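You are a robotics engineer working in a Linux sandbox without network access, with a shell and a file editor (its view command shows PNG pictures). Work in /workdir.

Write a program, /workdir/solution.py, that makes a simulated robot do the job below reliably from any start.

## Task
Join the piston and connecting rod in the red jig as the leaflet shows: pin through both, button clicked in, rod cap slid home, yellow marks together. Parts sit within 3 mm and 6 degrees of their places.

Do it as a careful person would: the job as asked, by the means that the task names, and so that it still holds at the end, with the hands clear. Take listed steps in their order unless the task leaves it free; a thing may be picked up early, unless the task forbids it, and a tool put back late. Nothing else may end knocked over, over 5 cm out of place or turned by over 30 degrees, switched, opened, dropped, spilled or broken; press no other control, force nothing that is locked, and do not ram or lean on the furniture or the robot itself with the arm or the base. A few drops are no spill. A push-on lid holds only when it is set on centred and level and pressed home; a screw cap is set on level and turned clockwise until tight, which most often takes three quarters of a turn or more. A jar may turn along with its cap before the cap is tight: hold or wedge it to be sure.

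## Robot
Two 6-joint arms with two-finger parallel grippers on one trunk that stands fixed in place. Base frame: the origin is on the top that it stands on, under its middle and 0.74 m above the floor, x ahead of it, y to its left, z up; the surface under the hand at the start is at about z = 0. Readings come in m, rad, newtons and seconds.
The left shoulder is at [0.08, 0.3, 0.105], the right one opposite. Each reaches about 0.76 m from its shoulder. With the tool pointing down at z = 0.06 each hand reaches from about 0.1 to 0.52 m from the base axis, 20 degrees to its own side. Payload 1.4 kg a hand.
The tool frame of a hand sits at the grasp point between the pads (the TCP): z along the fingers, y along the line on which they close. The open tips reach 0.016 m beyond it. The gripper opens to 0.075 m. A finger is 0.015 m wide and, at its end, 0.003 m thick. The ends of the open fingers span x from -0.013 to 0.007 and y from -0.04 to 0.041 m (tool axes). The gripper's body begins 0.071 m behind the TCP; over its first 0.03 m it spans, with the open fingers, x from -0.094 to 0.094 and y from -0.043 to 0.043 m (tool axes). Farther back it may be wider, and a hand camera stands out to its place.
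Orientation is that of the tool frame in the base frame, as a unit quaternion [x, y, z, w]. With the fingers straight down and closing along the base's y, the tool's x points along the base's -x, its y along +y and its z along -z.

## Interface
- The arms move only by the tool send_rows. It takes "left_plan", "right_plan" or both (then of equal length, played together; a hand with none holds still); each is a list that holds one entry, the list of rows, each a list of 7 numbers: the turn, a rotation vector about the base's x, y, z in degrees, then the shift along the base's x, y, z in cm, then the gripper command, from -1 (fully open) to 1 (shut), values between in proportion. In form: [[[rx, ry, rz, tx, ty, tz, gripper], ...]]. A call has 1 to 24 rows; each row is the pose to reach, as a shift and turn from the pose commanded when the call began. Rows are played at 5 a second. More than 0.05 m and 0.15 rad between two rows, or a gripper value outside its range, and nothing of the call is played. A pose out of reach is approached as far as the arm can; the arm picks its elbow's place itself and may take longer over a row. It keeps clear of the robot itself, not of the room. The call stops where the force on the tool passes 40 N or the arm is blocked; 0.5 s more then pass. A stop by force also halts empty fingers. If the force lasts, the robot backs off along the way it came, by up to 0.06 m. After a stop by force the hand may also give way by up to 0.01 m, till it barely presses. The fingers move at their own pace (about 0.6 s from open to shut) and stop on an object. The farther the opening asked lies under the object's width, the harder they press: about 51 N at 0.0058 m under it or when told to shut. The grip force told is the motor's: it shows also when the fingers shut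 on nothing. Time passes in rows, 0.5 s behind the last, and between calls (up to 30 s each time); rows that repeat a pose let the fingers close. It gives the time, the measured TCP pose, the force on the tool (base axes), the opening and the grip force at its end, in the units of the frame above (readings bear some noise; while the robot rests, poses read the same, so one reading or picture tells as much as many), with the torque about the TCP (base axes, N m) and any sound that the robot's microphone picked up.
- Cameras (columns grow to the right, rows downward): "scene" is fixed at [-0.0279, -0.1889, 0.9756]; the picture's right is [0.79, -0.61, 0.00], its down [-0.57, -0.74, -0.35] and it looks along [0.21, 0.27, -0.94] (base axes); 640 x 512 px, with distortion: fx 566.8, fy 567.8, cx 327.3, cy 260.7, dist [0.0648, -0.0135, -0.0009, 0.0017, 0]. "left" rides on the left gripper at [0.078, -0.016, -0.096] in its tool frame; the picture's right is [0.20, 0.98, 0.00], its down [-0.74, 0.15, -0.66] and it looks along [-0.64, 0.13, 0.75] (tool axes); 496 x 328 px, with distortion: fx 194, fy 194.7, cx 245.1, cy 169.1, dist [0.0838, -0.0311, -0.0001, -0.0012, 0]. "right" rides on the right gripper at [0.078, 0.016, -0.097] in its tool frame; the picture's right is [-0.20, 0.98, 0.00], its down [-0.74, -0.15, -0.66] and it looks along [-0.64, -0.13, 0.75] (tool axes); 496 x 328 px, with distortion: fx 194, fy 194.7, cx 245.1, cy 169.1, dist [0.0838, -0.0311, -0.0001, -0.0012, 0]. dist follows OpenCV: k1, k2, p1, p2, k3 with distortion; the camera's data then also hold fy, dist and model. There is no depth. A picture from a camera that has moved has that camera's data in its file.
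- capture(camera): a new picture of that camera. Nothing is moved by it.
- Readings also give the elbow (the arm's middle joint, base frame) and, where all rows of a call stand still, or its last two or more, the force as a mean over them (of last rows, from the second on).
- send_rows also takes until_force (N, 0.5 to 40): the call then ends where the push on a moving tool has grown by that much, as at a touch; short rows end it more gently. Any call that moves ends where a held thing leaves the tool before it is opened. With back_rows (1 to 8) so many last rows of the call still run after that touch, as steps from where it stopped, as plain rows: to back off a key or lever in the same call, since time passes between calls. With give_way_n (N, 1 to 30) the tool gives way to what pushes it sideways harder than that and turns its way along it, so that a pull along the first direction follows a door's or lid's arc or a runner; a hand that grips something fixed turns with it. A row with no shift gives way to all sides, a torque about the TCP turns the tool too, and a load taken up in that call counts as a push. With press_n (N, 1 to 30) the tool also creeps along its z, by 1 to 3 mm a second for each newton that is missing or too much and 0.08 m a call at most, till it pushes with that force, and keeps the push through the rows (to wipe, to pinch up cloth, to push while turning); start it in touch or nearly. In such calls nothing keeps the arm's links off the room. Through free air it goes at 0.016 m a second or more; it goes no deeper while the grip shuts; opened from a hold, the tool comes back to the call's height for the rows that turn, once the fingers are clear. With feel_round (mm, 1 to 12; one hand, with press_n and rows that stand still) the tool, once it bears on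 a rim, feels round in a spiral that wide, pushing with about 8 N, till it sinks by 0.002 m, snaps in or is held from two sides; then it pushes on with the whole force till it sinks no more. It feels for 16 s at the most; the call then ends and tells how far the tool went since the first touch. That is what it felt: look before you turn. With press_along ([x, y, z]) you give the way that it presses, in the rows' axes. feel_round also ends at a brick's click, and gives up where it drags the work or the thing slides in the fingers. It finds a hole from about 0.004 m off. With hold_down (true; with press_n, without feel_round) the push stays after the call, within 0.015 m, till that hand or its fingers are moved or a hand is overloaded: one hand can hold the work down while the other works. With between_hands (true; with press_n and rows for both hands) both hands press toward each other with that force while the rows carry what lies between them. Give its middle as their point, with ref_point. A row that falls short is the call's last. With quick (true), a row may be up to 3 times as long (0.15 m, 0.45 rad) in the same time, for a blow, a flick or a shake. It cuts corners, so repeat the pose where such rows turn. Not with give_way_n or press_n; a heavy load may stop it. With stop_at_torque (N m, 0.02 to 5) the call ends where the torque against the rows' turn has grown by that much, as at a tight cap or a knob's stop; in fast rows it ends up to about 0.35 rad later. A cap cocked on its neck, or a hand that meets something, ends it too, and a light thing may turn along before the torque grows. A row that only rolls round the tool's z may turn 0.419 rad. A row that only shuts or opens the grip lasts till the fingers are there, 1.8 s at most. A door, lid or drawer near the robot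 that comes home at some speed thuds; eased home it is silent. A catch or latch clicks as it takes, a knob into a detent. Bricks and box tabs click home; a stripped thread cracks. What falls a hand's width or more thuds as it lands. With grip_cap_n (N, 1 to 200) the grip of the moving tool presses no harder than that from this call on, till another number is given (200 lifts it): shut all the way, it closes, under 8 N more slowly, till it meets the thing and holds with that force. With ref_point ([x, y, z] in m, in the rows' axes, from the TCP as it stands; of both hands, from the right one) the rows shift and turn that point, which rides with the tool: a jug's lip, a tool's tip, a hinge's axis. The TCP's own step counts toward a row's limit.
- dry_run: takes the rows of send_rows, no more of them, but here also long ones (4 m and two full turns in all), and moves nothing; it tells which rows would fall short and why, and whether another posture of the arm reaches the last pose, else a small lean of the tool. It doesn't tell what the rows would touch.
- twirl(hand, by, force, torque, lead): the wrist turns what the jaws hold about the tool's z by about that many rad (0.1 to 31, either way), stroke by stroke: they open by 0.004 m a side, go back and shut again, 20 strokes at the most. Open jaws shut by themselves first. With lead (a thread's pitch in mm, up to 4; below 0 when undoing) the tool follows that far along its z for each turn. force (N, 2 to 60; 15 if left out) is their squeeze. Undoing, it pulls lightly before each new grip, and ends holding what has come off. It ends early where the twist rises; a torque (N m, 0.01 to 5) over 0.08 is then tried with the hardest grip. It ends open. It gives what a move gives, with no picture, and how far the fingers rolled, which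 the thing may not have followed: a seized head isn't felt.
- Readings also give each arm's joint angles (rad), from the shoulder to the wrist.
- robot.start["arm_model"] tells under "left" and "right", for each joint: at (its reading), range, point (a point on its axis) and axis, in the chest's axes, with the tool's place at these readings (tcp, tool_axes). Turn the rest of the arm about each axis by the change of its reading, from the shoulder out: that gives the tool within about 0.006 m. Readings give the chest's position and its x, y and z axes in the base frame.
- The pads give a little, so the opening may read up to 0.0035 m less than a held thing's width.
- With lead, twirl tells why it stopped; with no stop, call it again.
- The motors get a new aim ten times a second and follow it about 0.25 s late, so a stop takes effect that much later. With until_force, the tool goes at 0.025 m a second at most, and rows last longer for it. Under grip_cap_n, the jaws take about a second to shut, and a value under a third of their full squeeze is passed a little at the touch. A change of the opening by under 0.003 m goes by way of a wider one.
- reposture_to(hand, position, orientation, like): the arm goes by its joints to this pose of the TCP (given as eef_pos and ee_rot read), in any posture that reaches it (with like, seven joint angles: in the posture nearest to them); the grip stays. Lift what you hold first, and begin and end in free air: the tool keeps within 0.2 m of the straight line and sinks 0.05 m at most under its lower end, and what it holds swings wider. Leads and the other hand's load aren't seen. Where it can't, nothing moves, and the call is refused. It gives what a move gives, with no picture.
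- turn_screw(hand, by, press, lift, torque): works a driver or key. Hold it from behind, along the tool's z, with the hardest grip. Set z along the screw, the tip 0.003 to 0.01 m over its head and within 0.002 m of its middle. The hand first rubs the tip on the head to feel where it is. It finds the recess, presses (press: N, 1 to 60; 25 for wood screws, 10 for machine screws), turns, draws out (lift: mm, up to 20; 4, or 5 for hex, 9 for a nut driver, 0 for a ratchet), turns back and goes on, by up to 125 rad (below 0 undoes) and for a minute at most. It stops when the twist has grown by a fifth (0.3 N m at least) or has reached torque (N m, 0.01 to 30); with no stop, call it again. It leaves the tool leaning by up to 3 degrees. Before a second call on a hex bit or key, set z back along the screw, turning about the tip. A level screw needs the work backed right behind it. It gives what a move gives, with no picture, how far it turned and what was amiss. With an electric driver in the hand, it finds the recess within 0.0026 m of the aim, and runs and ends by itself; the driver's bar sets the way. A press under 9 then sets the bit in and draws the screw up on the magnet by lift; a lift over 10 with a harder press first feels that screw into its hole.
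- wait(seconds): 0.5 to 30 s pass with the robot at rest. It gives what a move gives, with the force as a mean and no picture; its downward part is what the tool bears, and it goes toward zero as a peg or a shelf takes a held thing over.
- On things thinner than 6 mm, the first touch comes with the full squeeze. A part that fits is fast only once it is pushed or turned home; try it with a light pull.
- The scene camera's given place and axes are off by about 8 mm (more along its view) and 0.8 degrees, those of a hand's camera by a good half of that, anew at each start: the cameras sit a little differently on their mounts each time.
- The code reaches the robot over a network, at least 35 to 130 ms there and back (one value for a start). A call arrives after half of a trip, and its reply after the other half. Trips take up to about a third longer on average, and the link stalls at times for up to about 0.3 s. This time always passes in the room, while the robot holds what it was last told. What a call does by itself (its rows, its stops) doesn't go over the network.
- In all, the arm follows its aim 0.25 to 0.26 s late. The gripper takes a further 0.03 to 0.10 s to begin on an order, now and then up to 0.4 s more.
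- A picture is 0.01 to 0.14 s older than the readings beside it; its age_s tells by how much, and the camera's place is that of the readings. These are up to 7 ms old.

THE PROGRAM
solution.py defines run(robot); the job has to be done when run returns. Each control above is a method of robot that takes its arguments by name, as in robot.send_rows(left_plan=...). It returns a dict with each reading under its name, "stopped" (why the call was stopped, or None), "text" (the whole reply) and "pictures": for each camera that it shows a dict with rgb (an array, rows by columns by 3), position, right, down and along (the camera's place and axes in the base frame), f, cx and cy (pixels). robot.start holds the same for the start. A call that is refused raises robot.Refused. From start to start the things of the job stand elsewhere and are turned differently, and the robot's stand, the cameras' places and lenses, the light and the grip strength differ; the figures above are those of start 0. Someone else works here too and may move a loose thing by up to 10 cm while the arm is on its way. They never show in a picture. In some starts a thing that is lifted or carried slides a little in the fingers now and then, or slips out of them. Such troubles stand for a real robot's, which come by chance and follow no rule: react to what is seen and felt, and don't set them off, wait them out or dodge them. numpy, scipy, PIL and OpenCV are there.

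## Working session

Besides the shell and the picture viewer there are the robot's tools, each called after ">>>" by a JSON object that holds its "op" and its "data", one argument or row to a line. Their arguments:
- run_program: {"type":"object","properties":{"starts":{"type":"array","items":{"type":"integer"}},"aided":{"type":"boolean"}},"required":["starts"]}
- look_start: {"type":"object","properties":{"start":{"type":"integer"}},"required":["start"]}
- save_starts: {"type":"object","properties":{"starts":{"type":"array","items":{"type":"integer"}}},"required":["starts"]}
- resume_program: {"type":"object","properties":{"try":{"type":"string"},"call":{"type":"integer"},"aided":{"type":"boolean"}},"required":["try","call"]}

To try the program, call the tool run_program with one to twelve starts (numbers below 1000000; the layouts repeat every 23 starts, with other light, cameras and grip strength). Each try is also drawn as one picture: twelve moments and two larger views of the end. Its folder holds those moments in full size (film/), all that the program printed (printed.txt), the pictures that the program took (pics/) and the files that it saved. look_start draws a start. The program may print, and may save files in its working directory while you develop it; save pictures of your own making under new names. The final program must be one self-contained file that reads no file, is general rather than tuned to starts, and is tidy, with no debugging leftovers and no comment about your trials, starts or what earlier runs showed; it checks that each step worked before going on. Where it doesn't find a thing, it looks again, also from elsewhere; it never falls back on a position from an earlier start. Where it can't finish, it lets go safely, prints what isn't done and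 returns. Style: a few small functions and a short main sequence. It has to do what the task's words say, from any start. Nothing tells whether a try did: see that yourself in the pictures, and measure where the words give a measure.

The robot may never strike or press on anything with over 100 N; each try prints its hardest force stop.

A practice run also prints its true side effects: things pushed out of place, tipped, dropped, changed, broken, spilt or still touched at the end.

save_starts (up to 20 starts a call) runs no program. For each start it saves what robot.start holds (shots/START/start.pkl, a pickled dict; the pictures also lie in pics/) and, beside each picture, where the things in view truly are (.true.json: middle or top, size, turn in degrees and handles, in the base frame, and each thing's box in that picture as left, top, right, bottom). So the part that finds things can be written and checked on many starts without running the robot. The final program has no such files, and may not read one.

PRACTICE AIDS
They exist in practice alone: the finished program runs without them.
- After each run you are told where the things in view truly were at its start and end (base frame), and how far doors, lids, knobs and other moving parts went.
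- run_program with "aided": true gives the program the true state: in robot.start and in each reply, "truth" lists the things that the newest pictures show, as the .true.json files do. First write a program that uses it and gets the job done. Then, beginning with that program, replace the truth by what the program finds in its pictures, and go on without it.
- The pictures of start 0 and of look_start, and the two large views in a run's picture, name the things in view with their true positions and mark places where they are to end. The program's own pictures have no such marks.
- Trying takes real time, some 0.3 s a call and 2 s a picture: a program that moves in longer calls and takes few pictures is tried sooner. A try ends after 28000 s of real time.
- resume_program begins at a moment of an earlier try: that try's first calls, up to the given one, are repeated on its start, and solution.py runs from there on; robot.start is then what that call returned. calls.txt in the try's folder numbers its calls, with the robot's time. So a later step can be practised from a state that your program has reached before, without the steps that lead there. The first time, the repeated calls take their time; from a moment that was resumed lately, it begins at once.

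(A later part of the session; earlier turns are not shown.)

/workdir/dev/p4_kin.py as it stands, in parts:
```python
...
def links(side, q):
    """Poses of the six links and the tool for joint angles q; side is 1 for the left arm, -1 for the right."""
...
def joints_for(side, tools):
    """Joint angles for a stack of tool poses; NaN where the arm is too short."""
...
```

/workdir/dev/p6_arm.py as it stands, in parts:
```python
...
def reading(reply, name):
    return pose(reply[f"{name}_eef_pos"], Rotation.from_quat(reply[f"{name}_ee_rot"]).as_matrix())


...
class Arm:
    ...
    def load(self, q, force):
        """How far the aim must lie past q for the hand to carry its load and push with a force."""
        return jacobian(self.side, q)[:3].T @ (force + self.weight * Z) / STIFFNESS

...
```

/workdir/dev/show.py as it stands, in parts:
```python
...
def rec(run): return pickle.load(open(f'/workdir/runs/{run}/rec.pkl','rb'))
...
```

```bash
cd /workdir/dev; cat p8_find.py lib.py rec.py replay.py ../solution.py t15.py t16.py cal.py show.py t10.py t14.py ds.py
```

```text
# ---------------------------------------------------------------- finding things

# Where the furniture stands from the jig, and the doubt about it (mm, degrees).
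FURNITURE = {"cradle": ((-215, 25, 0), (25, 8, 0.3), 1.5), "sockets": ((360, -8, 0), (25, 8, 0.3), 1.5),
             "leaflet": ((70, 225, 0), (110, 30, 0.3), 7)}


def first_views(cell):
    """Pictures in which to seek the jig: with the folded arms turned this way and that, then from the hands."""
    for turn in (0, 0.9):
        for arm in cell.arms:
            arm.rest = np.r_[turn, FOLDED[1:]]
            arm.sweep([arm.rest])
        yield cell.look()
    for arm in cell.arms:
        arm.rest = FOLDED
    for arm, y in itertools.product(cell.arms, (0.1, 0, 0.2)):
        yield cell.look_at(np.array([0.24, y * arm.side, 0]), 0.28, [arm])


def find_jig(cell):
    shape = KINDS["jig"].shape
    for view in filter(None, first_views(cell)):
        for rough in search(view, "jig", np.array([0.28, 0, 0]), 0.36, 3)[:2]:
            doubt = spread((8, 8, 1), (0.1, 0.1, 2)) + swing(view.T[:3, 3], rough.T, 8, 2.5 if view.arm else 0.7)
            starts = [rough.T @ pose((x, 0, 0)) for x in np.linspace(-0.05, 0.05, 15)]
            fit, T = max(((Fit(view, shape, T, doubt, T, (7, 5, 3, 2, 1.5)), T) for T in starts), key=lambda pair: pair[0].merit)
            T = moved(T, (fit.T - T)[:3, 3] * (1, 1, 0))
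            if min(fit.shown, fit.score) > 0.5 and cell.adopt(view, "jig", T, spread((25, 25, 0.2), (0.05, 0.05, 2))):
                return view
    raise Setback("the red jig is nowhere to be seen")


def survey(cell):
    """Folds the arms, finds the furniture and lets each hand's camera learn its errors on the jig."""
    view = find_jig(cell)
    for name, (place, shift, yaw) in FURNITURE.items():
        T = cell.where("jig") @ pose(np.array(place) * MM)
        cell.belief.put(name, T, spread(shift, (0.1, 0.1, yaw), T))
        cell.known.append(name)
        cell.track(view, name)
    cell.choose_rests()
    for arm in cell.arms:
        for along in (0.07, 0.07 - 0.1 * arm.side, 0.07 + 0.05 * arm.side):
            cell.look_at(carry(cell.where("jig"), (along, 0, 0.03)), 0.25, [arm])


def stands_free(cell, name, T):
    points = carry(T, KINDS[name].shape.at[::5])
    depth = np.min([shape.distance(carry(inv(B), points)) for shape, B in cell.bodies()], axis=0)
    return np.mean(depth < -2 * MM) < 0.12


def sightings(cell, name):
    """Where the recent pictures may show a part, as fits, the best first."""
    for view in cell.views:
        if name not in view.finds:
            view.screens = cell.bodies() + view.fingers
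            view.finds[name] = search(view, name, carry(cell.where("jig"), (0.07, 0, 0)), 0.6, 4)
    fits = [fit for view in cell.views for fit in view.finds[name] if fit.merit > KINDS[name].sure - 0.15]
    fits = [fit for fit in fits if stands_free(cell, name, fit.T)]
    places = np.array([fit.T[:3, 3] for fit in fits])

    def support(fit):
        return fit.merit + 0.05 * min(np.sum(np.linalg.norm(places - fit.T[:3, 3], axis=1) < 0.02), 4)
    return sorted(fits, key=support, reverse=True)


def confirm(cell, name, T):
    """Looks closely for a part about at T, and again from elsewhere if that leaves doubt."""
    kind = KINDS[name]
    middle = carry(T, kind.shape.middle)
    view = cell.look_at(middle, 0.17 + 0.5 * kind.shape.radius)
    fits = search(view, name, middle, 0.05 + kind.shape.radius) if view else []
    for fit in [fit for fit in fits if stands_free(cell, name, fit.T)][:1]:
        if cell.adopt(view, name, fit.T, resting_doubt(name, fit.T, 10, 10)) and view.fits[name].merit < kind.sure + 0.2:
            if not cell.inspect(name):
                cell.forget(name)
    return name in cell.known


def find(cell, name):
    """Finds a part in the recent pictures, or else in new ones from all over the bench."""
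    spots = [(x, y, 0) for _ in range(2) for x in (0.3, -0.25, 0.1, 0.45, -0.07) for y in (0.11, -0.11)]
    tried = []
    while True:
        fits = [fit for fit in sightings(cell, name)
                if sum(np.linalg.norm(fit.T[:3, 3] - place) < 0.03 for place in tried) < 1 + (len(spots) < 10)]
        if fits and (fits[0].merit > KINDS[name].sure or len(tried) < 6 - len(spots) // 4):
            tried.append(fits[0].T[:3, 3])
            if confirm(cell, name, fits[0].T):
                return
        elif spots:
            cell.look_at(carry(cell.where("jig"), spots.pop(0)), 0.26)
        else:
            raise Setback(f"the {name} is nowhere to be seen")


def find_parts(cell):
    for arm in cell.arms:
        cell.use(arm)
    cell.look()
    for name in ("rod", "piston", "cap", "button", "pin"):
        find(cell, name)
import glob,pickle,json,time,sys,os
for _f in sorted(glob.glob('/workdir/dev/p[0-9]*.py')): exec(compile(open(_f).read(),_f,'exec'))
np.set_printoptions(precision=3,suppress=True,linewidth=170)
"development aids: logs of calls, views and moves"
from lib import *
import lib, traceback
class Recorder:
    def __init__(s,robot): s.robot=robot; s.start=robot.start; s.Refused=robot.Refused; s.log=[('start',{},robot.start)]
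    def __getattr__(s,k):
        def call(**kw):
            t=time.time(); r=getattr(s.robot,k)(**kw); r['wall']=time.time()-t; s.log.append((k,kw,r)); return r
        return call
LOOKS=[]; MOVES=[]
_look=Cell.look
def look(cell,arm=None):
    t=time.process_time(); v=_look(cell,arm); r=cell.robot.log[-1][2]; cam=arm.name if arm else 'scene'
    LOOKS.append(dict(call=len(cell.robot.log)-1,cam=cam,pic=r['pictures'][cam],T=v.T.copy(),open=v.open.copy(),bench=(v.rgb/np.maximum(v.colour,1e-6))[v.colour.min(2)>.1][0],
        things={n:cell.where(n) for n in cell.known},truth=r.get('truth'),fits={n:(f.score,f.shown,f.surprise,f.T) for n,f in v.fits.items()},
        arms={a.name:dict(q=a.q.copy(),aim=a.aim.copy(),heading=a.heading.copy(),width=a.width,tool=a.tool(),held=a.held) for a in cell.arms},mean={k:m.copy() for k,m in cell.belief.mean.items()}))
    note(f"look {len(LOOKS)-1} {cam} c{len(cell.robot.log)-1} "+' '.join(f'{n[:4]}={f.score:.2f}/{f.shown:.1f}/{f.surprise:.0f}' for n,f in v.fits.items()))
    return v
Cell.look=look
_follow=Arm.follow
def follow(a,path,*k,**kw):
    q0=a.q.copy(); b,fr=a.bias.copy(),a.friction.copy(); r=_follow(a,path,*k,**kw)
    MOVES.append(dict(arm=a.name,q0=q0,goal=np.array(path[-1]),prev=np.array(path[max(-4,-len(path))]),q=a.q.copy(),aim=a.aim.copy(),heading=a.heading.copy(),n=len(path),bias=b,friction=fr,weight=a.weight,args=(k,kw),call=len(a.robot.log)-1))
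    return r
Arm.follow=follow
def note(*a):
    with open('notes.txt','a') as f: print(*a,file=f)
lib.note=note
def guarded(job):
    def run(robot):
        robot=Recorder(robot); t0=time.time(); c0=time.process_time()
        try: job(robot)
        except Exception as e: note(traceback.format_exc()); print('EXC',repr(e)[:200])
        note(f'wall {time.time()-t0:.0f} cpu {time.process_time()-c0:.0f} robot',{k:(sum(c[0]==k for c in robot.log),round(sum(c[2].get('wall',0) for c in robot.log if c[0]==k))) for k in {c[0] for c in robot.log}},os.environ.get('OMP_NUM_THREADS'),os.environ.get('OPENBLAS_NUM_THREADS'))
        pickle.dump(dict(looks=LOOKS,moves=MOVES,start=robot.start,calls=[(k,kw,{a:b for a,b in r.items() if a!='pictures'}) for k,kw,r in robot.log]),open('rec.pkl','wb'))
        LOOKS.clear(); MOVES.clear()
    return run
"replays the recorded replies of a run while the calls stay of the same kind"
from t10 import *
class Ended(Exception): pass
class Replay:
    Refused=ValueError
    def __init__(s,run,upto=10**9):
        s.R=rec(run); s.start=s.R['start']; s.n=0; s.upto=upto; s.pics={l['call']:l for l in s.R['looks']}; s.worst=0
    def __getattr__(s,k):
        def call(**kw):
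            s.n+=1
            if s.n>=len(s.R['calls']) or s.n>s.upto: raise Ended(s.n)
            kk,kw0,r=s.R['calls'][s.n]
            if kk!=k or set(kw)!=set(kw0) or kw.get('camera')!=kw0.get('camera'): raise Ended(f'{s.n}: {k} {list(kw)} but {kk} {list(kw0)}')
            if k=='capture': r={**r,'pictures':{kw['camera']:s.pics[s.n]['pic']}}
            return r
        return call
import sys; sys.path.insert(0,'/workdir/dev')
from rec import *
@guarded
def run(robot):
    cell=Cell(robot); survey(cell)
    try: find_parts(cell)
    except Setback as e: print(e)
    for a in cell.arms: cell.use(a)
    cell.look(); rng=np.random.default_rng(1); J=cell.where('jig')
    for arm in [cell.arms[int(robot.start["left_eef_pos"][2]*1e4)%2]]:
        cell.use(arm)
        p=carry(J,(0.07-.1*arm.side,-0.02,0)); d=p[:2]-(0.06,.3*arm.side); b=np.arctan2(d[1],d[0]); r=min(np.hypot(*d),.31)
        T0=pose((.06+r*np.cos(b),.3*arm.side+r*np.sin(b),.12))@spin(Z,b/DEG)@spin(Y,-12)@DOWN@spin(Z,40)
        cell.travel(arm,arm.joints(T0)); arm.friction=FRICTION.copy()
        for k in range(7):
            T=moved(T0,rng.normal(size=3)*.007); arm.glide(T); g=arm.joints(T)
            for i in range(4):
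                e=g-arm.q; go=np.abs(e)>.0015; same=np.sign(e)==arm.heading
                aim=np.where(go,np.where(same,arm.aim+e,arm.aim+e+1.5*np.sign(e)*FRICTION),arm.aim)
                arm.heading=np.where(go,np.sign(e),arm.heading); q0=arm.q; a0=arm.aim; arm.send([aim]*(1+k%2))
                MOVES.append(dict(arm=arm.name,fine=1,q0=q0,goal=g,q=arm.q,aim=arm.aim,aim0=a0,heading=arm.heading,n=1+k%2))
    q=arm.q; T=links(arm.side,q+.05)[6]
    r=robot.reposture_to(hand=arm.name,position=T[:3,3].tolist(),orientation=Rotation.from_matrix(T[:3,:3]).as_quat().tolist(),like=np.insert(q+.05,2,0).tolist())
    arm.read(r); note('reposture',(arm.q-q-.05)*1000,r['stopped']); arm.aim=q+.05
    for s in (1,-1,1):
        arm.send(arm.aim+s*.12*eased(8)); note('lead',(arm.aim-arm.q)*1000)
import lib
from replay import *
run=sys.argv[1]; ims=[]; labels=[]; want=sys.argv[2:]
def conf(cell,name,T,c=lib.confirm):
    n0=cell.robot.n; r=c(cell,name,T); L=[l for l in cell.robot.R['looks'] if n0<l['call']<=cell.robot.n]; t=tru(L[-1],name) if L else None
    vs=cell.views[-len(L):] if L else []; mid=carry(T,KINDS[name].shape.middle)
    print(name,mid,t and (t['centre'],t['tilt']),r,[name in v.fits and (round(v.fits[name].score,2),round(v.fits[name].shown,1),round(angle(v.fits[name].T[:3,2],Z))) for v in vs])
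    if name in want:
        for v in vs: ims.append(draw(v,[(KINDS[name].shape,v.fits[name].T)] if name in v.fits else [],4 if name!='piston' else 2.5,(mid,40 if name!='piston' else 64))); labels.append(name)
    return r
lib.confirm=conf
cell=Cell(Replay(run))
try: survey(cell); find_parts(cell)
except (Ended,Setback) as e: print('ended',e)
if ims: sheet(ims,6,f'/workdir/v/{run}.png',labels)
from t10 import *
BODY=dict(piston=METAL,pin=METAL,rod=DARK,cap=DARK,button=BRASS)
def feats(view,n,T):
    shape=KINDS[n].shape; eye=carry(inv(T),view.T[:3,3]); sight=unit(eye-shape.skin); facing=(sight*shape.skin_normal).sum(1)
    mirror=2*facing[:,None]*shape.skin_normal-sight
    P=shape.skin[(facing>.25)&((BODY[n]!=METAL)|(mirror@T[2,:3]>.3))]; P=carry(T,P[~shape.hides(eye,P)]); P=P[view.shows(P,shape)]
    if len(P)<3: return 0,0,0,0,0
    px=view.project(P)[None]; ins=sample(view.paints[BODY[n]],px).mean(); st=sample(view.paints[STEEL],px).mean()
    line=Outline(view,shape,T,150); sc=view.scale(T[:3,3]); out=line.pixels+line.normal*(2+.004*sc); G=view.ground(out,0)
    free=~shape.hides(eye,carry(inv(T),G),2*MM); bare=view.shows(G,shape)
    ar=sample(view.paints[BODY[n]],out[free&bare][None]).mean() if (free&bare).any() else 1
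    return ins,st,ar,bare[free].mean() if free.any() else 0,view.shows(view.ground(px[0],0),shape).mean()
if __name__=='__main__':
    D=pickle.load(open(f'/tmp/ds{sys.argv[1]}.pkl','rb')); rows=[]
    for d in D[::2]:
        v=remake(d['l']); base=list(v.screens); J=d['l']['things']['jig']
        for k,n in enumerate(("rod","piston","cap","button","pin")):
            v.screens=base+[(KINDS[m].shape,d['O'][m][0]) for m in ("rod","piston","cap","button","pin")[:k] if m in d['O']]
            if n in d['O']:
                T,s,sh=d['O'][n]; rows.append((n,1,d['run'],d['i'],d['l']['cam'],v.scale(T[:3,3]),s,sh,*feats(v,n,T),T))
            t=tru(d['l'],n)
            for f in search(v,n,carry(J,(.07,0,0)),.6,3):
                e=np.linalg.norm(carry(f.T,KINDS[n].shape.middle)-t['centre']) if t else 1
                pts=carry(f.T,KINDS[n].shape.at[::5]); dep=np.min([s.distance(carry(inv(B),pts)) for s,B in v.screens],axis=0)
                if np.mean(dep<-2*MM)<.12 and f.shown>0: rows.append((n,0 if e>.035 else 2,d['run'],d['i'],d['l']['cam'],v.scale(f.T[:3,3]),f.score,f.shown,*feats(v,n,f.T),f.T))
    pickle.dump(rows,open(f'/tmp/rows{sys.argv[1]}.pkl','wb'))
from lib import *
from scipy.spatial import cKDTree
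from scipy.optimize import least_squares
def draw(view,items,sc=2,crop=None,flip=True,match=0):
    im=np.clip(view.colour*np.array([190,170,135]),0,255).astype(np.uint8)[...,::-1]
    if crop is None: x0,y0,x1,y1=0,0,*view.size
    else:
        c=view.project(np.array(crop[0])[None])[0].round().astype(int); h=crop[1]; x0,y0,x1,y1=c[0]-h,c[1]-h,c[0]+h,c[1]+h
    M=np.array([[sc,0,-(x0-.5)*sc-.5],[0,sc,-(y0-.5)*sc-.5]],float)
    im=cv2.warpAffine(np.ascontiguousarray(im),M,(int((x1-x0)*sc),int((y1-y0)*sc)),flags=cv2.INTER_CUBIC)
    for k,(s,T) in enumerate(items):
        o=Outline(view,s,T,2000)
        for p in o.pixels@M[:,:2].T+M[:,2]:
            cv2.circle(im,tuple((p*16).round().astype(int)),12 if sc>=3 else 4,[(0,255,0),(255,255,0),(255,0,255),(0,255,255),(255,128,0)][k%5],-1,cv2.LINE_8,4)
    return im[::-1,::-1].copy() if flip else im
def sheet(ims,cols,out='/workdir/v/a.png',labels=None):
    h=max(i.shape[0] for i in ims); w=max(i.shape[1] for i in ims)
    M=np.zeros((h*((len(ims)+cols-1)//cols),w*min(cols,len(ims)),3),np.uint8)
    for k,i in enumerate(ims):
        i=i.copy(); cv2.putText(i,str(labels[k] if labels else k),(3,14),0,.5,(0,255,255),1); M[k//cols*h:k//cols*h+i.shape[0],k%cols*w:k%cols*w+i.shape[1]]=i
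    cv2.imwrite(out,M)
def load(run):
    L,R=pickle.load(open(f'/workdir/runs/{run}/shots.pkl','rb')); out=[]
    for n,S in (('left',L),('right',R)):
        vs=[View(p) for p in S]
        if not vs: continue
        cs=[]
        for v in vs:
            try: cs.append(v.bench_colour())
            except Exception: pass
        b=np.nanmedian(cs,axis=0)
        for v,p in zip(vs,S): v.balance(b); v.p=p; v.arm=n; v.T0=v.T.copy(); out.append(v)
    return out
def truths(s):
    t=json.load(open(f'/workdir/shots/{s%23}/pics/000_scene.true.json'))['things']; return {x['name']:x for x in t}
def dpoints(build,P,keys,d=0.05):
    base=build(P); out=[]
    f=lambda s:np.c_[s.at*1000,s.out*5]
    for k in keys:
        s=build({**P,k:P[k]+d}); j=cKDTree(f(s)).query(f(base))[1]
        v=(s.at[j]-base.at); v-=s.along[j]*(v*s.along[j]).sum(1)[:,None]; v/=d
        v[np.linalg.norm(v,axis=1)>3e-3]=0; out.append(v)
    return base,np.stack(out,-1)
def bundle(build,P,keys,obs,reaches=(4,3,2,1.5,1.5),prior=3.0):
    "obs: list of dict(view,T,guess,doubt); refines model numbers P[keys] and each T"
    P=dict(P); P0=dict(P); n=len(keys)
    for reach in reaches:
        shape,D=dpoints(build,P,keys); data=[]
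        for o in obs:
            v=o['view']; l=Outline(v,shape,o['T'],1500); off,st=l.match(v,reach); J=l.slopes(v,o['T'])
            G=np.einsum('ij,ijk->ik',J[:,:3]@o['T'][:3,:3],D[l.index]); data.append([off,st,J,G,off])
        for sc in np.array([.6,.4,.25,.25])*reach:
            H=np.eye(n)/prior**2; g=np.array([P0[k]-P[k] for k in keys])/prior**2; keep=[]
            for o,(off,st,J,G,miss) in zip(obs,data):
                w=st/(1+(miss/sc)**2)**2; F=np.linalg.inv(o['doubt'])
                A=np.linalg.inv(J.T@(J*w[:,None])+F); B=J.T@(G*w[:,None]); b=J.T@(w*off)+F@gap(o['T'],o['guess'])
                H+=G.T@(G*w[:,None])-B.T@A@B; g+=G.T@(w*off)-B.T@A@b; keep.append((A,B,b))
            dp=np.linalg.solve(H,g); steps=[A@(b-B@dp) for A,B,b in keep]
            for d,s in zip(data,steps): d[4]=d[0]-d[2]@s-d[3]@dp
        for o,s,d in zip(obs,steps,data): o['T']=moved(o['T'],s); o['score']=np.mean(d[1]*np.exp(-(d[4]/.8)**2))
        for k,x in zip(keys,dp): P[k]+=x
    sd=np.sqrt(np.diag(np.linalg.inv(H)))
    print(' '.join(f'{k}={P[k]:.2f}({s:.2f})' for k,s in zip(keys,sd))); print('scores',np.array([o['score'] for o in obs]).round(2))
    return P
def camdoubt(v,T,shift=6,turn=2.5):
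    M=lever(v.T[:3,3],T); return M@spread(shift,turn)@M.T
def coarse(v,shape,T,r=14,stride=2):
    "best picture shift by turning the camera"
    l=Outline(v,shape,T,200); best=(-1,None); p0=l.pixels.copy()
    for d in itertools.product(range(-r,r+1,stride),repeat=2):
        l.pixels=p0+d; o,s=l.match(v,2); sc=np.mean(s*np.exp(-(o/1.5)**2))
        if sc>best[0]: best=(sc,d)
    c=p0.mean(0); a,b=v.rays(c),v.rays(c+best[1]); E=pose(v.T[:3,3])
    return E@pose(turn=np.cross(a,b))@inv(E)@T
"show.py run [look indices] : pictures with the believed things drawn in"
from cal import *
def rec(run): return pickle.load(open(f'/workdir/runs/{run}/rec.pkl','rb'))
def remake(l):
    v=View(l['pic']); v.T=l['T']; v.open=l['open']; v.balance(l['bench'])
    v.screens=[(KINDS[n].shape,T) for n,T in l['things'].items()]+[(FIXTURES,FLAT)]+([(BACKDROP,l['things']['jig'])] if 'jig' in l['things'] else [])
    if l['cam']!='scene': a=l['arms'][l['cam']]; v.screens.append((fingers_shape(round(a['width']/MM),True),a['tool']))
    return v
if __name__=='__main__':
    R=rec(sys.argv[1]); sc=float(sys.argv[2]); ids=[int(a) for a in sys.argv[3:]] or range(len(R['looks'])); ims=[]
    for i in ids:
        l=R['looks'][i]; v=remake(l); it=[s for s in v.screens if s[0] not in (FIXTURES,BACKDROP)]
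        if l['cam']=='scene': ims.append(cv2.resize(draw(v,it,sc,None,False),None,fx=.62,fy=.62,interpolation=cv2.INTER_AREA) if len(ids)>2 else draw(v,it,sc,None,False))
        else:
            im=draw(v,it,sc); ims.append(im[int(90*sc):] if sc<3 else im[int(100*sc):,int(130*sc):int(370*sc)])
    sheet(ims,int(1990//ims[-1].shape[1]),labels=list(ids))
from show import *
NAMES={'piston':'piston','rod':'connecting rod','pin':'gudgeon pin','button':'pin button','cap':'rod cap'}
def tru(l,n):
    t=l['truth']; t=t['things'] if isinstance(t,dict) else t
    return next((x for x in t or [] if x['name']==NAMES[n]),None)
if __name__=='__main__':
  for run in sys.argv[1:]:
    R=rec(run)
    E=np.array([(m['goal']-m['q'])*m['heading'] for m in R['moves']])*1000; print('short mrad',E.mean(0),E.std(0)); print(R['moves'][-1]['friction']*1000,R['moves'][-1]['bias']*1000)
    print({k:(v*1000).round() for k,v in R['looks'][-1]['mean'].items() if k in('left','right')})
    J=R['looks'][-1]['things']; print({n:(carry(inv(J['jig']),T[:3,3])*1000).round() for n,T in J.items()},J['jig'][:3,3])
    for i,l in enumerate(R['looks']):
        if 'jig' not in l['things']: continue
        v=remake(l); out=f"{i:2d} {l['cam'][0]} "; t0=time.time()
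        for n in PARTS:
            F=search(v,n,carry(l['things']['jig'],[.07,0,0]),.55); t=tru(l,n)
            out+=f'| {n[:3]}'+('* ' if t else '  ')
            for f in F[:2]:
                e=np.linalg.norm(carry(f.T,KINDS[n].shape.middle)-t['centre'])*1000 if t else 999
                if f.merit>.28 or e<15: out+=f"{f.merit:.2f}/{f.shown:.1f}"+(f"e{e:.0f} " if e<40 else 'X ')
        print(out,f'{time.time()-t0:.0f}s')
from t10 import *
for run in sorted(glob.glob('/workdir/runs/'+sys.argv[1]+'*/rec.pkl')):
    R=pickle.load(open(run,'rb')); l=R['looks'][-1]; o=run.split('/')[-2][4:]+' '
    for n in PARTS:
        t=next((tru(k,n) for k in R['looks'][::-1] if tru(k,n)),None)
        if n in l['things'] and t:
            T=l['things'][n]; e=(carry(T,KINDS[n].shape.middle)-t['centre'])*1000
            o+=f"{n[:3]} ({e[0]:.0f},{e[1]:.0f},{e[2]:.0f}) t{angle(T[:3,2],Z):.0f}/{t['tilt']}  "
        else: o+=n+'? '
    print(o,*[(l['mean'][a][:6]*1000).round() for a in ('left','right')])
"oracle poses of the parts in the recorded views"
from t10 import *
def oracle(v,n,t):
    k=KINDS[n]; c=np.array(t['centre']); tilt=t['tilt']; y=t['yaw']; A=[]
    if n in('rod','cap'): A=[spin(Z,y)]
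    elif n=='piston': A=[spin(Z,y)@spin(X,s*tilt) for s in (1,-1)] if c[2]>.03 else [spin(Z,y+d)@spin(Y,90) for d in (0,90,180,270)]
    elif tilt<10 or tilt>170: A=[spin(Y,180*(tilt>90))]
    else: A=[spin(Z,a)@spin(Y,tilt) for a in range(0,360 if n=='button' else 180,30)]
    best=None
    for T in A:
        T=resting(k.shape,[(T,[0])])[0]; T=moved(T,(c-carry(T,k.shape.middle))*(1,1,0))
        if Outline(v,k.shape,T,100).share()<.55: continue
        f=locate(v,k.shape,T,spread((9,9,2),(1,1,4 if len(A)<5 else 12)),5)
        if f.shown>.55 and (best is None or f.merit>best.merit): best=f
    return best
if __name__=='__main__':
    runs=sorted(r.split('/')[-2] for r in glob.glob('/workdir/runs/01[3-6]*/rec.pkl') if '014_start5' not in r and '015_start21' not in r)[int(sys.argv[1])::2]; out=[]
    for run in runs:
        R=rec(run)
        for i,l in enumerate(R['looks']):
            if 'jig' not in l['things'] or i<4: continue
            l={**l,'things':{n:T for n,T in l['things'].items() if n not in PARTS}}; v=remake(l); O={}
            for n in PARTS:
                t=tru(l,n)
                if t and KINDS[n].shape.radius*v.scale(np.array(t['centre']))>8:
                    f=oracle(v,n,t)
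                    if f: O[n]=(f.T,f.score,f.shown)
            if O: out.append(dict(run=run,i=i,l={k:l[k] for k in('pic','T','open','bench','things','cam','arms','truth')},O=O))
    pickle.dump(out,open(f'/tmp/ds{sys.argv[1]}.pkl','wb')); print(len(out))
```

```bash
cd /workdir/dev; export OMP_NUM_THREADS=1; cat > t19.py <<'E'
from t10 import *
rows=[]
for run in sorted(glob.glob('/workdir/runs/016*/rec.pkl')):
    R=pickle.load(open(run,'rb')); M=R['moves']; idx=[i for i,m in enumerate(M) if m.get('fine')]
    if not idx: continue
    side=1 if M[idx[0]]['arm']=='left' else -1
    o=[]
    for k in range(0,len(idx),4):
        ms=[M[i] for i in idx[k:k+4]]
        e=[np.linalg.norm((links(side,q)[6]-links(side,ms[0]['goal'])[6])[:3,3])*1000 for q in [ms[0]['q0']]+[m['q'] for m in ms]]
        o.append(' '.join(f'{x:.1f}' for x in e))
        for m in ms: rows.append((m['aim']-m['aim0'],m['q']-m['q0'],m['goal']-m['q0'],m['aim']-m['q'],m['aim0']-m['q0'],m['n']))
    print(run.split('/')[-2],' | '.join(o))
    if run.split('/')[-2] in sys.argv[1:]:
        for i in idx: m=M[i]; print('  want',(m['goal']-m['q0'])*1000,'did',(m['q']-m['q0'])*1000,'lead',((m['aim']-m['q'])*1000).round())
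pickle.dump(rows,open('/tmp/fine.pkl','wb'))
E
python t19.py 016_start5 016_start13
```

```text
016_start1 2.4 2.9 2.3 2.3 2.5 | 3.6 1.7 2.0 2.6 1.3 | 3.1 1.0 3.2 1.3 1.7 | 1.7 1.4 1.6 2.3 1.5 | 1.4 2.0 0.7 0.5 0.5 | 2.2 1.4 1.8 1.2 0.9 | 1.9 1.6 0.8 1.0 1.0
016_start10 1.7 1.5 2.0 0.5 0.6 | 1.8 0.7 0.4 1.0 1.7 | 2.8 0.9 1.0 0.4 1.7 | 2.1 1.0 0.7 2.1 0.8 | 0.5 1.2 0.7 0.8 0.8 | 0.8 1.1 3.3 1.7 2.8 | 1.4 0.7 1.3 1.3 0.5
016_start13 4.4 1.7 1.9 1.1 0.9 | 3.4 1.5 0.9 0.9 1.2 | 2.8 1.9 2.5 2.7 1.8 | 2.3 3.2 1.1 0.7 2.1 | 2.1 2.5 3.1 1.7 1.7 | 4.7 3.5 3.4 2.8 0.9 | 2.3 1.0 1.6 1.6 0.6
  want [-5.111 -5.114 -5.955 -6.951 -0.781  4.964] did [-3. -4. -2. -7.  0.  3.] lead [ -6. -22. -21. -23.  -9.  15.]
  want [-2.111 -1.114 -3.955  0.049 -0.781  1.964] did [-4.  2. -7. -4.  0.  0.] lead [ -4. -24. -18. -19.  -9.  17.]
  want [ 1.889 -3.114  3.045  4.049 -0.781  1.964] did [ 6. -2.  2.  6.  0.  2.] lead [  2. -25.  13.  21.  -9.  17.]
  want [-4.111 -1.114  1.045 -1.951 -0.781 -0.036] did [-7.  0.  0. -2.  0.  4.] lead [ -5. -25.  13. -21.  -9.  13.]
  want [  7.681 -11.051   1.531  -1.941   0.834  -5.085] did [ 12. -14.   0.  -2.   7.  -2.] lead [  3. -28.  22. -23.  14. -16.]
  want [-4.319  2.949  1.531  0.059 -6.166 -3.085] did [-5.  0.  7. -3. -7. -3.] lead [ -7.   3.  17. -20. -20. -16.]
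  want [ 0.681  2.949 -5.469  3.059  0.834 -0.085] did [ 0.  0. -2.  2. -5. -2.] lead [ -7.   6. -17.  23. -15. -14.]
  want [ 0.681  2.949 -3.469  1.059  5.834  1.915] did [-2.  0.  0.  1.  5.  2.] lead [ -5.   9. -20.  22.  20.  11.]
  want [ 1.838  1.952 -7.253 -1.64   3.565 -4.544] did [  5.   5. -14.  -1.   7.  -2.] lead [  3.  17. -21. -20.  17. -17.]
  want [-3.162 -3.048  6.747 -0.64  -3.435 -2.544] did [-5. -2.  0. -2. -5. -4.] lead [ -6. -12.  15. -18. -16. -16.]
  want [ 1.838 -1.048  6.747  1.36   1.565  1.456] did [ 5.  0.  0.  0.  5. -3.] lead [  1. -12.  22. -18.  15. -13.]
  want [-3.162 -1.048  6.747  1.36  -3.435  4.456] did [-5.  0. 12. -2. -8.  2.] lead [ -7. -12.  17. -16. -15.  15.]
  want [-3.621  1.139  3.853 -2.228  3.776 -4.705] did [-11.   0.   2.  -7.   5.  -8.] lead [ -2.  16.  11. -18.  20. -10.]
  want [ 7.379  1.139  1.853  4.772 -1.224  3.295] did [9. 0. 0. 9. 4. 5.] lead [ 7. 16. 13. 20. 16. 14.]
  want [-1.621  1.139  1.853 -4.228 -5.224 -1.705] did [-4.  0.  0. -2. -9. -2.] lead [ -1.  16.  15. -25. -14. -11.]
  want [ 2.379  1.139  1.853 -2.228  3.776  0.295] did [  6.   0.   2. -10.   7.   0.] lead [  6.  16.  15. -17.  17. -11.]
  want [-5.374 -5.921  2.812  4.681 -9.006 -0.051] did [ -7.  -2.   8.   0. -12.   0.] lead [ -7. -25.  17.  21. -17.  10.]
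  want [ 1.626 -3.921 -5.188  4.681  2.994 -0.051] did [ 5.  0. -1.  8.  3.  0.] lead [  1. -29. -17.  18.  18.  10.]
  want [-3.374 -3.921 -4.188 -3.319 -0.006 -0.051] did [-5. -5. -2.  0.  2.  2.] lead [ -8. -28. -19. -28.  16.   8.]
  want [ 1.626  1.079 -2.188 -3.319 -2.006 -2.051] did [ 3.  0. -2. -8. -7. -4.] lead [  1. -28. -19. -23. -14. -16.]
  want [-9.976 -1.834  9.895 -4.377  4.458 -0.92 ] did [-9. -2.  2. -7.  7. -2.] lead [ -9. -17.  25. -24.  16. -14.]
  want [-0.976  0.166  7.895  2.623 -2.542  1.08 ] did [-7.  0. 18. -1. -7. -3.] lead [ -2. -17.  15.  22. -14. -11.]
  want [  6.024   0.166 -10.105   3.623   4.458   4.08 ] did [ 7.  0. -2.  3.  7.  3.] lead [  7. -17. -23.  22.  18.  16.]
  want [-0.976  0.166 -8.105  0.623 -2.542  1.08 ] did [ 0.  0. -7.  2. -5.  0.] lead [  7. -17. -24.  20. -14.  16.]
  want [ 3.207 -7.366  0.033 -1.839  3.321  4.495] did [  3. -10.   0.  -4.   5.   7.] lead [  8. -25. -16. -26.  18.  14.]
  want [ 0.207  2.634  0.033  2.161 -1.679 -2.505] did [ 2.  1.  0.  0. -7. -2.] lead [  6.   5. -16.  18. -12. -12.]
  want [-1.793  1.634  0.033  2.161  5.321 -0.505] did [-4.  0.  0.  4. 10.  0.] lead [ -2.   6. -16.  17.  18. -12.]
  want [ 2.207  1.634  0.033 -1.839 -4.679 -0.505] did [ 4.  0.  0. -2. -3.  0.] lead [  6.   8. -16. -25. -18. -12.]
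016_start15 1.4 1.6 2.0 1.3 1.1 | 1.7 1.1 1.5 1.1 1.6 | 1.2 0.8 1.7 1.0 1.2 | 1.4 1.8 0.9 1.1 0.8 | 2.3 1.1 0.4 1.3 1.0 | 0.8 1.8 1.6 1.0 1.6 | 2.1 1.1 0.8 0.8 1.0
016_start18 2.0 0.4 0.7 1.4 0.4 | 0.2 0.6 0.6 0.6 1.2 | 3.2 1.9 0.9 1.3 1.4 | 2.8 2.2 1.3 1.0 0.1 | 1.4 1.0 0.6 1.1 0.6 | 1.2 1.1 1.1 1.0 1.8 | 2.5 0.7 0.7 0.7 1.2
016_start20 2.2 2.0 2.0 2.4 2.6 | 3.3 1.2 0.9 2.3 1.8 | 1.9 2.0 1.3 0.5 0.6 | 3.6 0.7 1.4 1.4 1.0 | 2.1 3.0 0.5 0.4 0.1 | 2.5 1.2 1.5 1.1 0.9 | 3.6 1.8 1.1 2.2 3.2
016_start21 2.2 3.9 3.3 1.3 3.7 | 3.4 0.8 0.7 1.1 2.2 | 0.2 1.3 0.6 0.4 0.8 | 2.2 1.5 2.3 1.6 1.8 | 2.1 1.2 0.8 1.5 1.0 | 2.0 0.8 1.7 0.8 1.0 | 0.7 1.7 0.6 0.5 0.9
016_start4 3.0 2.8 1.5 1.4 1.6 | 2.7 1.9 2.2 2.0 0.8 | 3.3 2.3 1.7 1.3 1.7 | 3.3 0.6 2.1 2.9 1.1 | 3.1 0.4 0.9 0.4 0.4 | 2.2 0.6 0.8 1.9 1.6 | 2.1 1.6 2.2 2.3 2.1
016_start5 1.9 2.1 1.3 1.2 0.1 | 1.7 1.2 1.5 2.8 1.1 | 2.3 1.2 3.1 1.3 2.9 | 1.3 1.7 1.6 2.2 1.4 | 2.5 1.3 1.0 1.5 0.6 | 1.2 1.7 2.4 1.0 1.0 | 2.6 0.8 2.0 1.1 1.0
  want [-4.555  3.243 -7.539  6.922  3.371  5.625] did [ -6.   7. -14.   6.   2.   2.] lead [ -7.  14. -18.  23.  18.  16.]
  want [ 1.445 -3.757  6.461  0.922  1.371  3.625] did [ 2. -1.  0.  5.  2.  7.] lead [ -9. -17.  18.  18.  16.  12.]
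  want [-0.555 -2.757  6.461 -4.078 -0.629 -3.375] did [-2.  0.  2. -2.  3. -2.] lead [ -7. -20.  22. -26.  13. -14.]
  want [ 1.445 -2.757  4.461 -2.078 -3.629 -1.375] did [ 0. -6.  7. -5. -5.  0.] lead [ -7. -16.  20. -24. -20. -14.]
  want [ 4.679 -0.149  1.329 -6.213 -0.71  -1.183] did [ 9. -3.  1. -2.  5.  4.] lead [  1. -11.  16. -29.  11.   7.]
  want [-4.321  2.851  0.329 -4.213 -5.71  -5.183] did [ -7.   8.   2.  -5. -12.  -9.] lead [ -7.  12.  14. -28. -17. -15.]
  want [ 2.679 -5.149 -1.671  0.787  6.29   3.817] did [ 3. -7. -3. -9.  7.  2.] lead [  3. -14. -15. -19.  17.  13.]
  want [-0.321  1.851  1.329  9.787 -0.71   1.817] did [2. 9. 1. 9. 1. 3.] lead [  1.   7. -16.  24.  16.  11.]
  want [-1.451 -5.716 -3.311 -2.89   1.456  1.206] did [ 2.  0. -7. -2.  0.  0.] lead [ -8. -20. -24. -24. -17. -12.]
  want [-3.451 -5.716  3.689 -0.89   1.456  1.206] did [  0. -16.   0.  -2.  -3.   0.] lead [-11.  -9.  10. -22. -14. -12.]
  want [-3.451 10.284  3.689  1.11   4.456  1.206] did [ 0. 20.  2.  0. 10.  0.] lead [-15.   9.  12. -22.  15. -12.]
  want [-3.451 -9.716  1.689  1.11  -5.544  1.206] did [  0. -20.  -2.   0.  -3.   2.] lead [-18.  -9.  15. -22. -22. -14.]
  want [ 7.    -0.464 -2.222  0.67   3.149  3.846] did [ 5.  3. -7.  0.  7.  7.] lead [  1.   9. -18. -23.  14.  10.]
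  want [ 2.    -3.464  4.778  0.67  -3.851 -3.154] did [ -3.  -1.   0.   0. -14. -12.] lead [  6. -22.  17. -23. -11.  -6.]
  want [ 5.    -2.464  4.778  0.67  10.149  8.846] did [ 5. -7.  1.  0. 15. 12.] lead [  6. -17.  21. -23.  19.  16.]
  want [ 0.     4.536  3.778  0.67  -4.851 -3.154] did [ 2.  5.  7. -3. -8. -2.] lead [  4.  11.  17. -20. -12. -11.]
  want [ 6.647 -3.237 -4.4    0.928 -2.256  4.232] did [ 8. -2. -2. -2. -7.  2.] lead [ 10. -14. -20. -21. -17.  16.]
  want [-1.353 -1.237 -2.4    2.928  4.744  2.232] did [ 2. -7. -1.  5.  8.  3.] lead [  8.  -7. -22.  19.  15.  15.]
  want [-3.353  5.763 -1.4   -2.072 -3.256 -0.768] did [-7.  9.  1. -2. -8.  0.] lead [  1.  18. -23. -23. -15.  15.]
  want [ 3.647 -3.237 -2.4   -0.072  4.744 -0.768] did [ 7. -6. -1. -1.  5.  0.] lead [  9.  -8. -24. -22.  19.  15.]
  want [-2.974  9.252 -8.177  5.643  3.947  5.736] did [-4. 13. -9.  3. 12.  6.] lead [ -6.  16. -32.  27.  14.  18.]
  want [ 1.026 -3.748  0.823  2.643 -8.053 -0.264] did [  0. -11.  -4.   7.  -9.   8.] lead [ -6.  -6. -28.  23. -20.  10.]
  want [ 1.026  7.252  4.823 -4.357  0.947 -8.264] did [ 0. 11.  4. -3. -5. -7.] lead [ -6.  19.   3. -21. -15. -17.]
  want [ 1.026 -3.748  0.823 -1.357  5.947 -1.264] did [-2.  0. -2.  1.  7. -7.] lead [ -4. -13.   5. -22.  19. -10.]
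  want [ 5.819 -8.988  7.283  1.544 -2.429  1.319] did [  3. -18.  10.   0.  -5.   2.] lead [ 13. -14.  18.  21. -18.  10.]
  want [ 2.819  9.012 -2.717  1.544  2.571 -0.681] did [ 7. 14.  2.  0.  5. -2.] lead [  8.  10. -17.  23.  14.  12.]
  want [-4.181 -4.988 -4.717  1.544 -2.429  1.319] did [-5. -5. -2.  2. -5.  0.] lead [ -1. -18. -19.  22. -18.  12.]
  want [ 0.819  0.012 -2.717 -0.456  2.571  1.319] did [ 2. -2. -1.  2.  4.  2.] lead [ -3. -16. -21.  20.  15.  10.]
016_start7 2.2 1.3 2.0 1.2 2.4 | 2.8 2.2 2.3 2.1 2.5 | 2.2 3.6 2.7 1.6 2.1 | 1.5 2.0 3.7 1.4 1.8 | 2.0 1.8 3.9 0.8 2.3 | 2.6 1.6 0.9 4.4 2.8 | 1.3 0.4 1.7 2.1 1.7
016_start9 1.6 2.7 1.8 2.2 1.5 | 1.5 0.6 0.5 1.6 0.8 | 2.0 1.6 1.7 1.4 0.6 | 2.3 1.7 1.6 1.7 2.2 | 0.8 1.3 0.9 0.5 0.8 | 1.1 0.9 0.7 1.0 1.3 | 1.3 1.0 1.5 0.5 0.3
```

```bash
cd /workdir/dev; export OMP_NUM_THREADS=1; cat > t20.py <<'E'
from t10 import *
rows=pickle.load(open('/tmp/fine.pkl','rb'))
D=np.array([r[1] for r in rows])*1000
for j in range(6): print(j,np.bincount(np.abs(D[:,j]).round().astype(int),minlength=20)[:20])
R=rec('016_start5'); E=[]
for k,kw,r in R['calls']:
    if k=='send_rows':
        for n,s in (('left',1),('right',-1)):
            q=np.array(r[n+'_joint angles'])[JOINTS]
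            E.append(gap(links(s,q)[6],reading(r,n))*1000)
E=np.array(E); print(E.mean(0),E.std(0))
# idle arm readings
print([r['right_joint angles'] for k,kw,r in R['calls'][-12:] if k=='send_rows'])
print([r['left_joint angles'] for k,kw,r in R['calls'][-12:] if k=='send_rows'])
print(R['calls'][-1][2]['text'])
Q=np.array([r['left_joint angles'] for k,kw,r in R['calls'] if k=='send_rows'])[:,JOINTS]
for j in range(6):
    q=np.unique(Q[:,j]); ps=np.arange(.0012,.012,.000002); s=np.abs(np.exp(2j*np.pi*q[None]/ps[:,None]).mean(1)); print(j,len(q),ps[s.argmax()],s.max())
E
python t20.py
```

```text
0 [71 16 52 22 24 40 27 28  2 12  3  2  5  2  0  0  1  0  0  1]
1 [102  16  58  13  10  22   9  19   6   7   5   5   9   1   9   0   5   3   2   2]
2 [97 27 88  7 15 11  8 21  5  9  3  1  6  0  6  2  0  0  2  0]
3 [78 28 65 24 18 30 11 26  7 10  2  1  1  3  4  0  0  0  0  0]
4 [63 20 30 19 26 45 14 44  5 14  6  5 10  0  2  1  2  0  0  1]
5 [78 10 78 38 30 26  8 16  3  8  0  4  4  0  4  0  1  0  0  0]
[ 0.073 -0.008 -0.171  0.072 -0.023 -0.273] [0.208 0.207 0.244 0.993 1.252 1.165]
[[-0.003, -0.639, 0.0, 1.798, 1.346, 1.569, 0.0], [-0.003, -0.639, 0.0, 1.798, 1.344, 1.569, 0.0], [-0.003, -0.639, 0.0, 1.798, 1.344, 1.569, 0.0], [-0.003, -0.639, 0.0, 1.798, 1.344, 1.569, 0.0], [-0.003, -0.639, 0.0, 1.798, 1.344, 1.569, 0.0], [-0.003, -0.639, 0.0, 1.798, 1.344, 1.569, 0.0], [-0.003, -0.639, 0.0, 1.798, 1.344, 1.569, 0.0], [-0.005, -0.639, 0.0, 1.798, 1.344, 1.569, 0.0], [-0.005, -0.639, 0.0, 1.799, 1.344, 1.569, 0.0], [-0.005, -0.639, 0.0, 1.799, 1.344, 1.569, 0.0], [-0.005, -0.639, 0.0, 1.799, 1.344, 1.569, 0.0]]
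[[0.506, -0.419, 0.0, 2.162, 1.136, 1.621, -0.545], [0.506, -0.408, 0.0, 2.166, 1.133, 1.616, -0.552], [0.504, -0.408, 0.0, 2.164, 1.134, 1.623, -0.559], [0.543, -0.436, 0.0, 2.173, 1.157, 1.635, -0.515], [0.546, -0.454, 0.0, 2.183, 1.157, 1.63, -0.513], [0.553, -0.44, 0.0, 2.185, 1.157, 1.635, -0.515], [0.548, -0.445, 0.0, 2.183, 1.159, 1.63, -0.515], [0.55, -0.447, 0.0, 2.182, 1.161, 1.634, -0.513], [0.707, -0.293, 0.0, 2.339, 1.309, 1.787, -0.365], [0.609, -0.38, 0.0, 2.253, 1.232, 1.7, -0.452], [0.712, -0.288, 0.0, 2.334, 1.309, 1.784, -0.358]]
time_s: 221.4
left_eef_pos: [0.1691, 0.2721, 0.0802]
left_ee_rot: [0.514, 0.845, 0.122, -0.086]
left_contact_force: [1.6, 1.6, 1.5]
left_torque: [-0.14, -0.06, -0.06]
left_gripper_width: 0.075
left_gripper_force: 0.1
left_joint angles: [0.712, -0.288, 0.0, 2.334, 1.309, 1.784, -0.358]
left_elbow: [0.0191, 0.3361, 0.358]
right_eef_pos: [0.2311, -0.3004, 0.2503]
right_ee_rot: [0.002, 0.95, 0.0, 0.313]
right_contact_force: [0.7, 0.1, 2.3]
right_torque: [-0.08, 0.12, 0.02]
right_gripper_width: 0.075
right_gripper_force: 0.1
right_joint angles: [-0.005, -0.639, 0.0, 1.799, 1.344, 1.569, 0.0]
right_elbow: [-0.0771, -0.299, 0.317]
left joints allow a turn about the tool's z of: [0.0, 0.0]
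chest position: [-0.0001, 0.0001, 0.1049]
chest axes: [[1.0, 0.0, 0.0], [0.0, 1.0, 0.0], [0.0, 0.0, 1.0]]
0 42 0.0023420000000000277 0.576266163015452
1 41 0.0017460000000000132 0.4966207289306216
2 44 0.0023420000000000277 0.5003853670182692
3 39 0.0023420000000000277 0.5517950578817465
4 30 0.0023420000000000277 0.5543432198357919
5 38 0.0023420000000000277 0.5072267111857183
```

```bash
cd /workdir/dev; export OMP_NUM_THREADS=1; cat > t20.py <<'E'
from t10 import *
R=rec('016_start5')
r=R['calls'][-1][2]; print({k:v for k,v in r.items() if k not in('text','truth')})
print({k:v for k,v in R['looks'][-2]['pic'].items() if k!='rgb'})
Q=[];Q2=[]
for run in ('016_start5','016_start13','016_start9'):
  R=rec(run);Q=[];Q2=[]
  for k,kw,r in R['calls']:
    if k=='send_rows':
        n,s=('left',1) if 'left_plan' in kw else ('right',-1)
        if n=='left': Q.append(np.array(r[n+'_joint angles'])[JOINTS]); Q2.append(joints_for(s,reading(r,n)))
  Q=np.array(Q);Q2=np.array(Q2); print(((Q-Q2)*1000).mean(0),((Q-Q2)*1000).std(0))
  for j in range(6):
    o=''
    for q in (Q[:,j],Q2[:,j]):
        ps=np.arange(.0012,.012,.000001); s=np.abs(np.exp(2j*np.pi*q[None]/ps[:,None]).mean(1)); o+=f'{len(q)} {ps[s.argmax()]:.6f} {s.max():.2f} | '
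    print(j,o)
E
python t20.py
```

```text
{'stopped': None, 'time_s': 221.4, 'left_eef_pos': [0.1691, 0.2721, 0.0802], 'left_ee_rot': [0.514, 0.845, 0.122, -0.086], 'left_contact_force': [1.6, 1.6, 1.5], 'left_torque': [-0.14, -0.06, -0.06], 'left_gripper_width': 0.075, 'left_gripper_force': 0.1, 'left_joint angles': [0.712, -0.288, 0.0, 2.334, 1.309, 1.784, -0.358], 'left_elbow': [0.0191, 0.3361, 0.358], 'right_eef_pos': [0.2311, -0.3004, 0.2503], 'right_ee_rot': [0.002, 0.95, 0.0, 0.313], 'right_contact_force': [0.7, 0.1, 2.3], 'right_torque': [-0.08, 0.12, 0.02], 'right_gripper_width': 0.075, 'right_gripper_force': 0.1, 'right_joint angles': [-0.005, -0.639, 0.0, 1.799, 1.344, 1.569, 0.0], 'right_elbow': [-0.0771, -0.299, 0.317], "left joints allow a turn about the tool's z of": [0.0, 0.0], 'chest position': [-0.0001, 0.0001, 0.1049], 'chest axes': [[1.0, 0.0, 0.0], [0.0, 1.0, 0.0], [0.0, 0.0, 1.0]], 'wall': 3.7648766040802}
{'position': array([ 0.259, -0.252,  0.236]), 'right': array([-0.556,  0.831, -0.034]), 'down': array([0.597, 0.428, 0.679]), 'along': array([ 0.579,  0.357, -0.734]), 'f': 194.0, 'cx': 245.1, 'cy': 169.1, 'fy': 194.7, 'dist': array([ 0.084, -0.031, -0.   , -0.001,  0.   ]), 'model': 'radial', 'age_s': 0.045}
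[ 0.018 -0.046 -0.577  0.782  0.148  0.231] [1.273 1.158 0.939 0.92  0.98  1.533]
0 52 0.002342 0.67 | 52 0.002033 0.39 | 
1 52 0.002341 0.48 | 52 0.001433 0.44 | 
2 52 0.001745 0.53 | 52 0.010220 0.47 | 
3 52 0.001746 0.60 | 52 0.001267 0.36 | 
4 52 0.002343 0.50 | 52 0.007780 0.39 | 
5 52 0.002341 0.54 | 52 0.002966 0.42 | 
[-0.289 -0.228 -0.629  0.7   -0.127 -0.335] [0.776 1.013 1.2   1.264 1.103 1.251]
0 54 0.001745 0.61 | 54 0.007547 0.39 | 
1 54 0.002305 0.49 | 54 0.010779 0.37 | 
2 54 0.002342 0.64 | 54 0.007055 0.35 | 
3 54 0.002342 0.57 | 54 0.009802 0.36 | 
4 54 0.001788 0.62 | 54 0.001254 0.28 | 
5 54 0.002342 0.60 | 54 0.001993 0.34 | 
[ 0.121  0.632 -1.566  1.185  0.091  0.433] [0.729 0.641 0.99  1.021 0.682 0.988]
0 10 0.002281 0.84 | 10 0.002475 0.79 | 
1 10 0.005341 0.91 | 10 0.006087 0.87 | 
2 10 0.008158 0.77 | 10 0.008139 0.85 | 
3 10 0.002676 0.79 | 10 0.001317 0.80 | 
4 10 0.002939 0.80 | 10 0.003075 0.89 | 
5 10 0.001872 0.86 | 10 0.001429 0.93 | 
```

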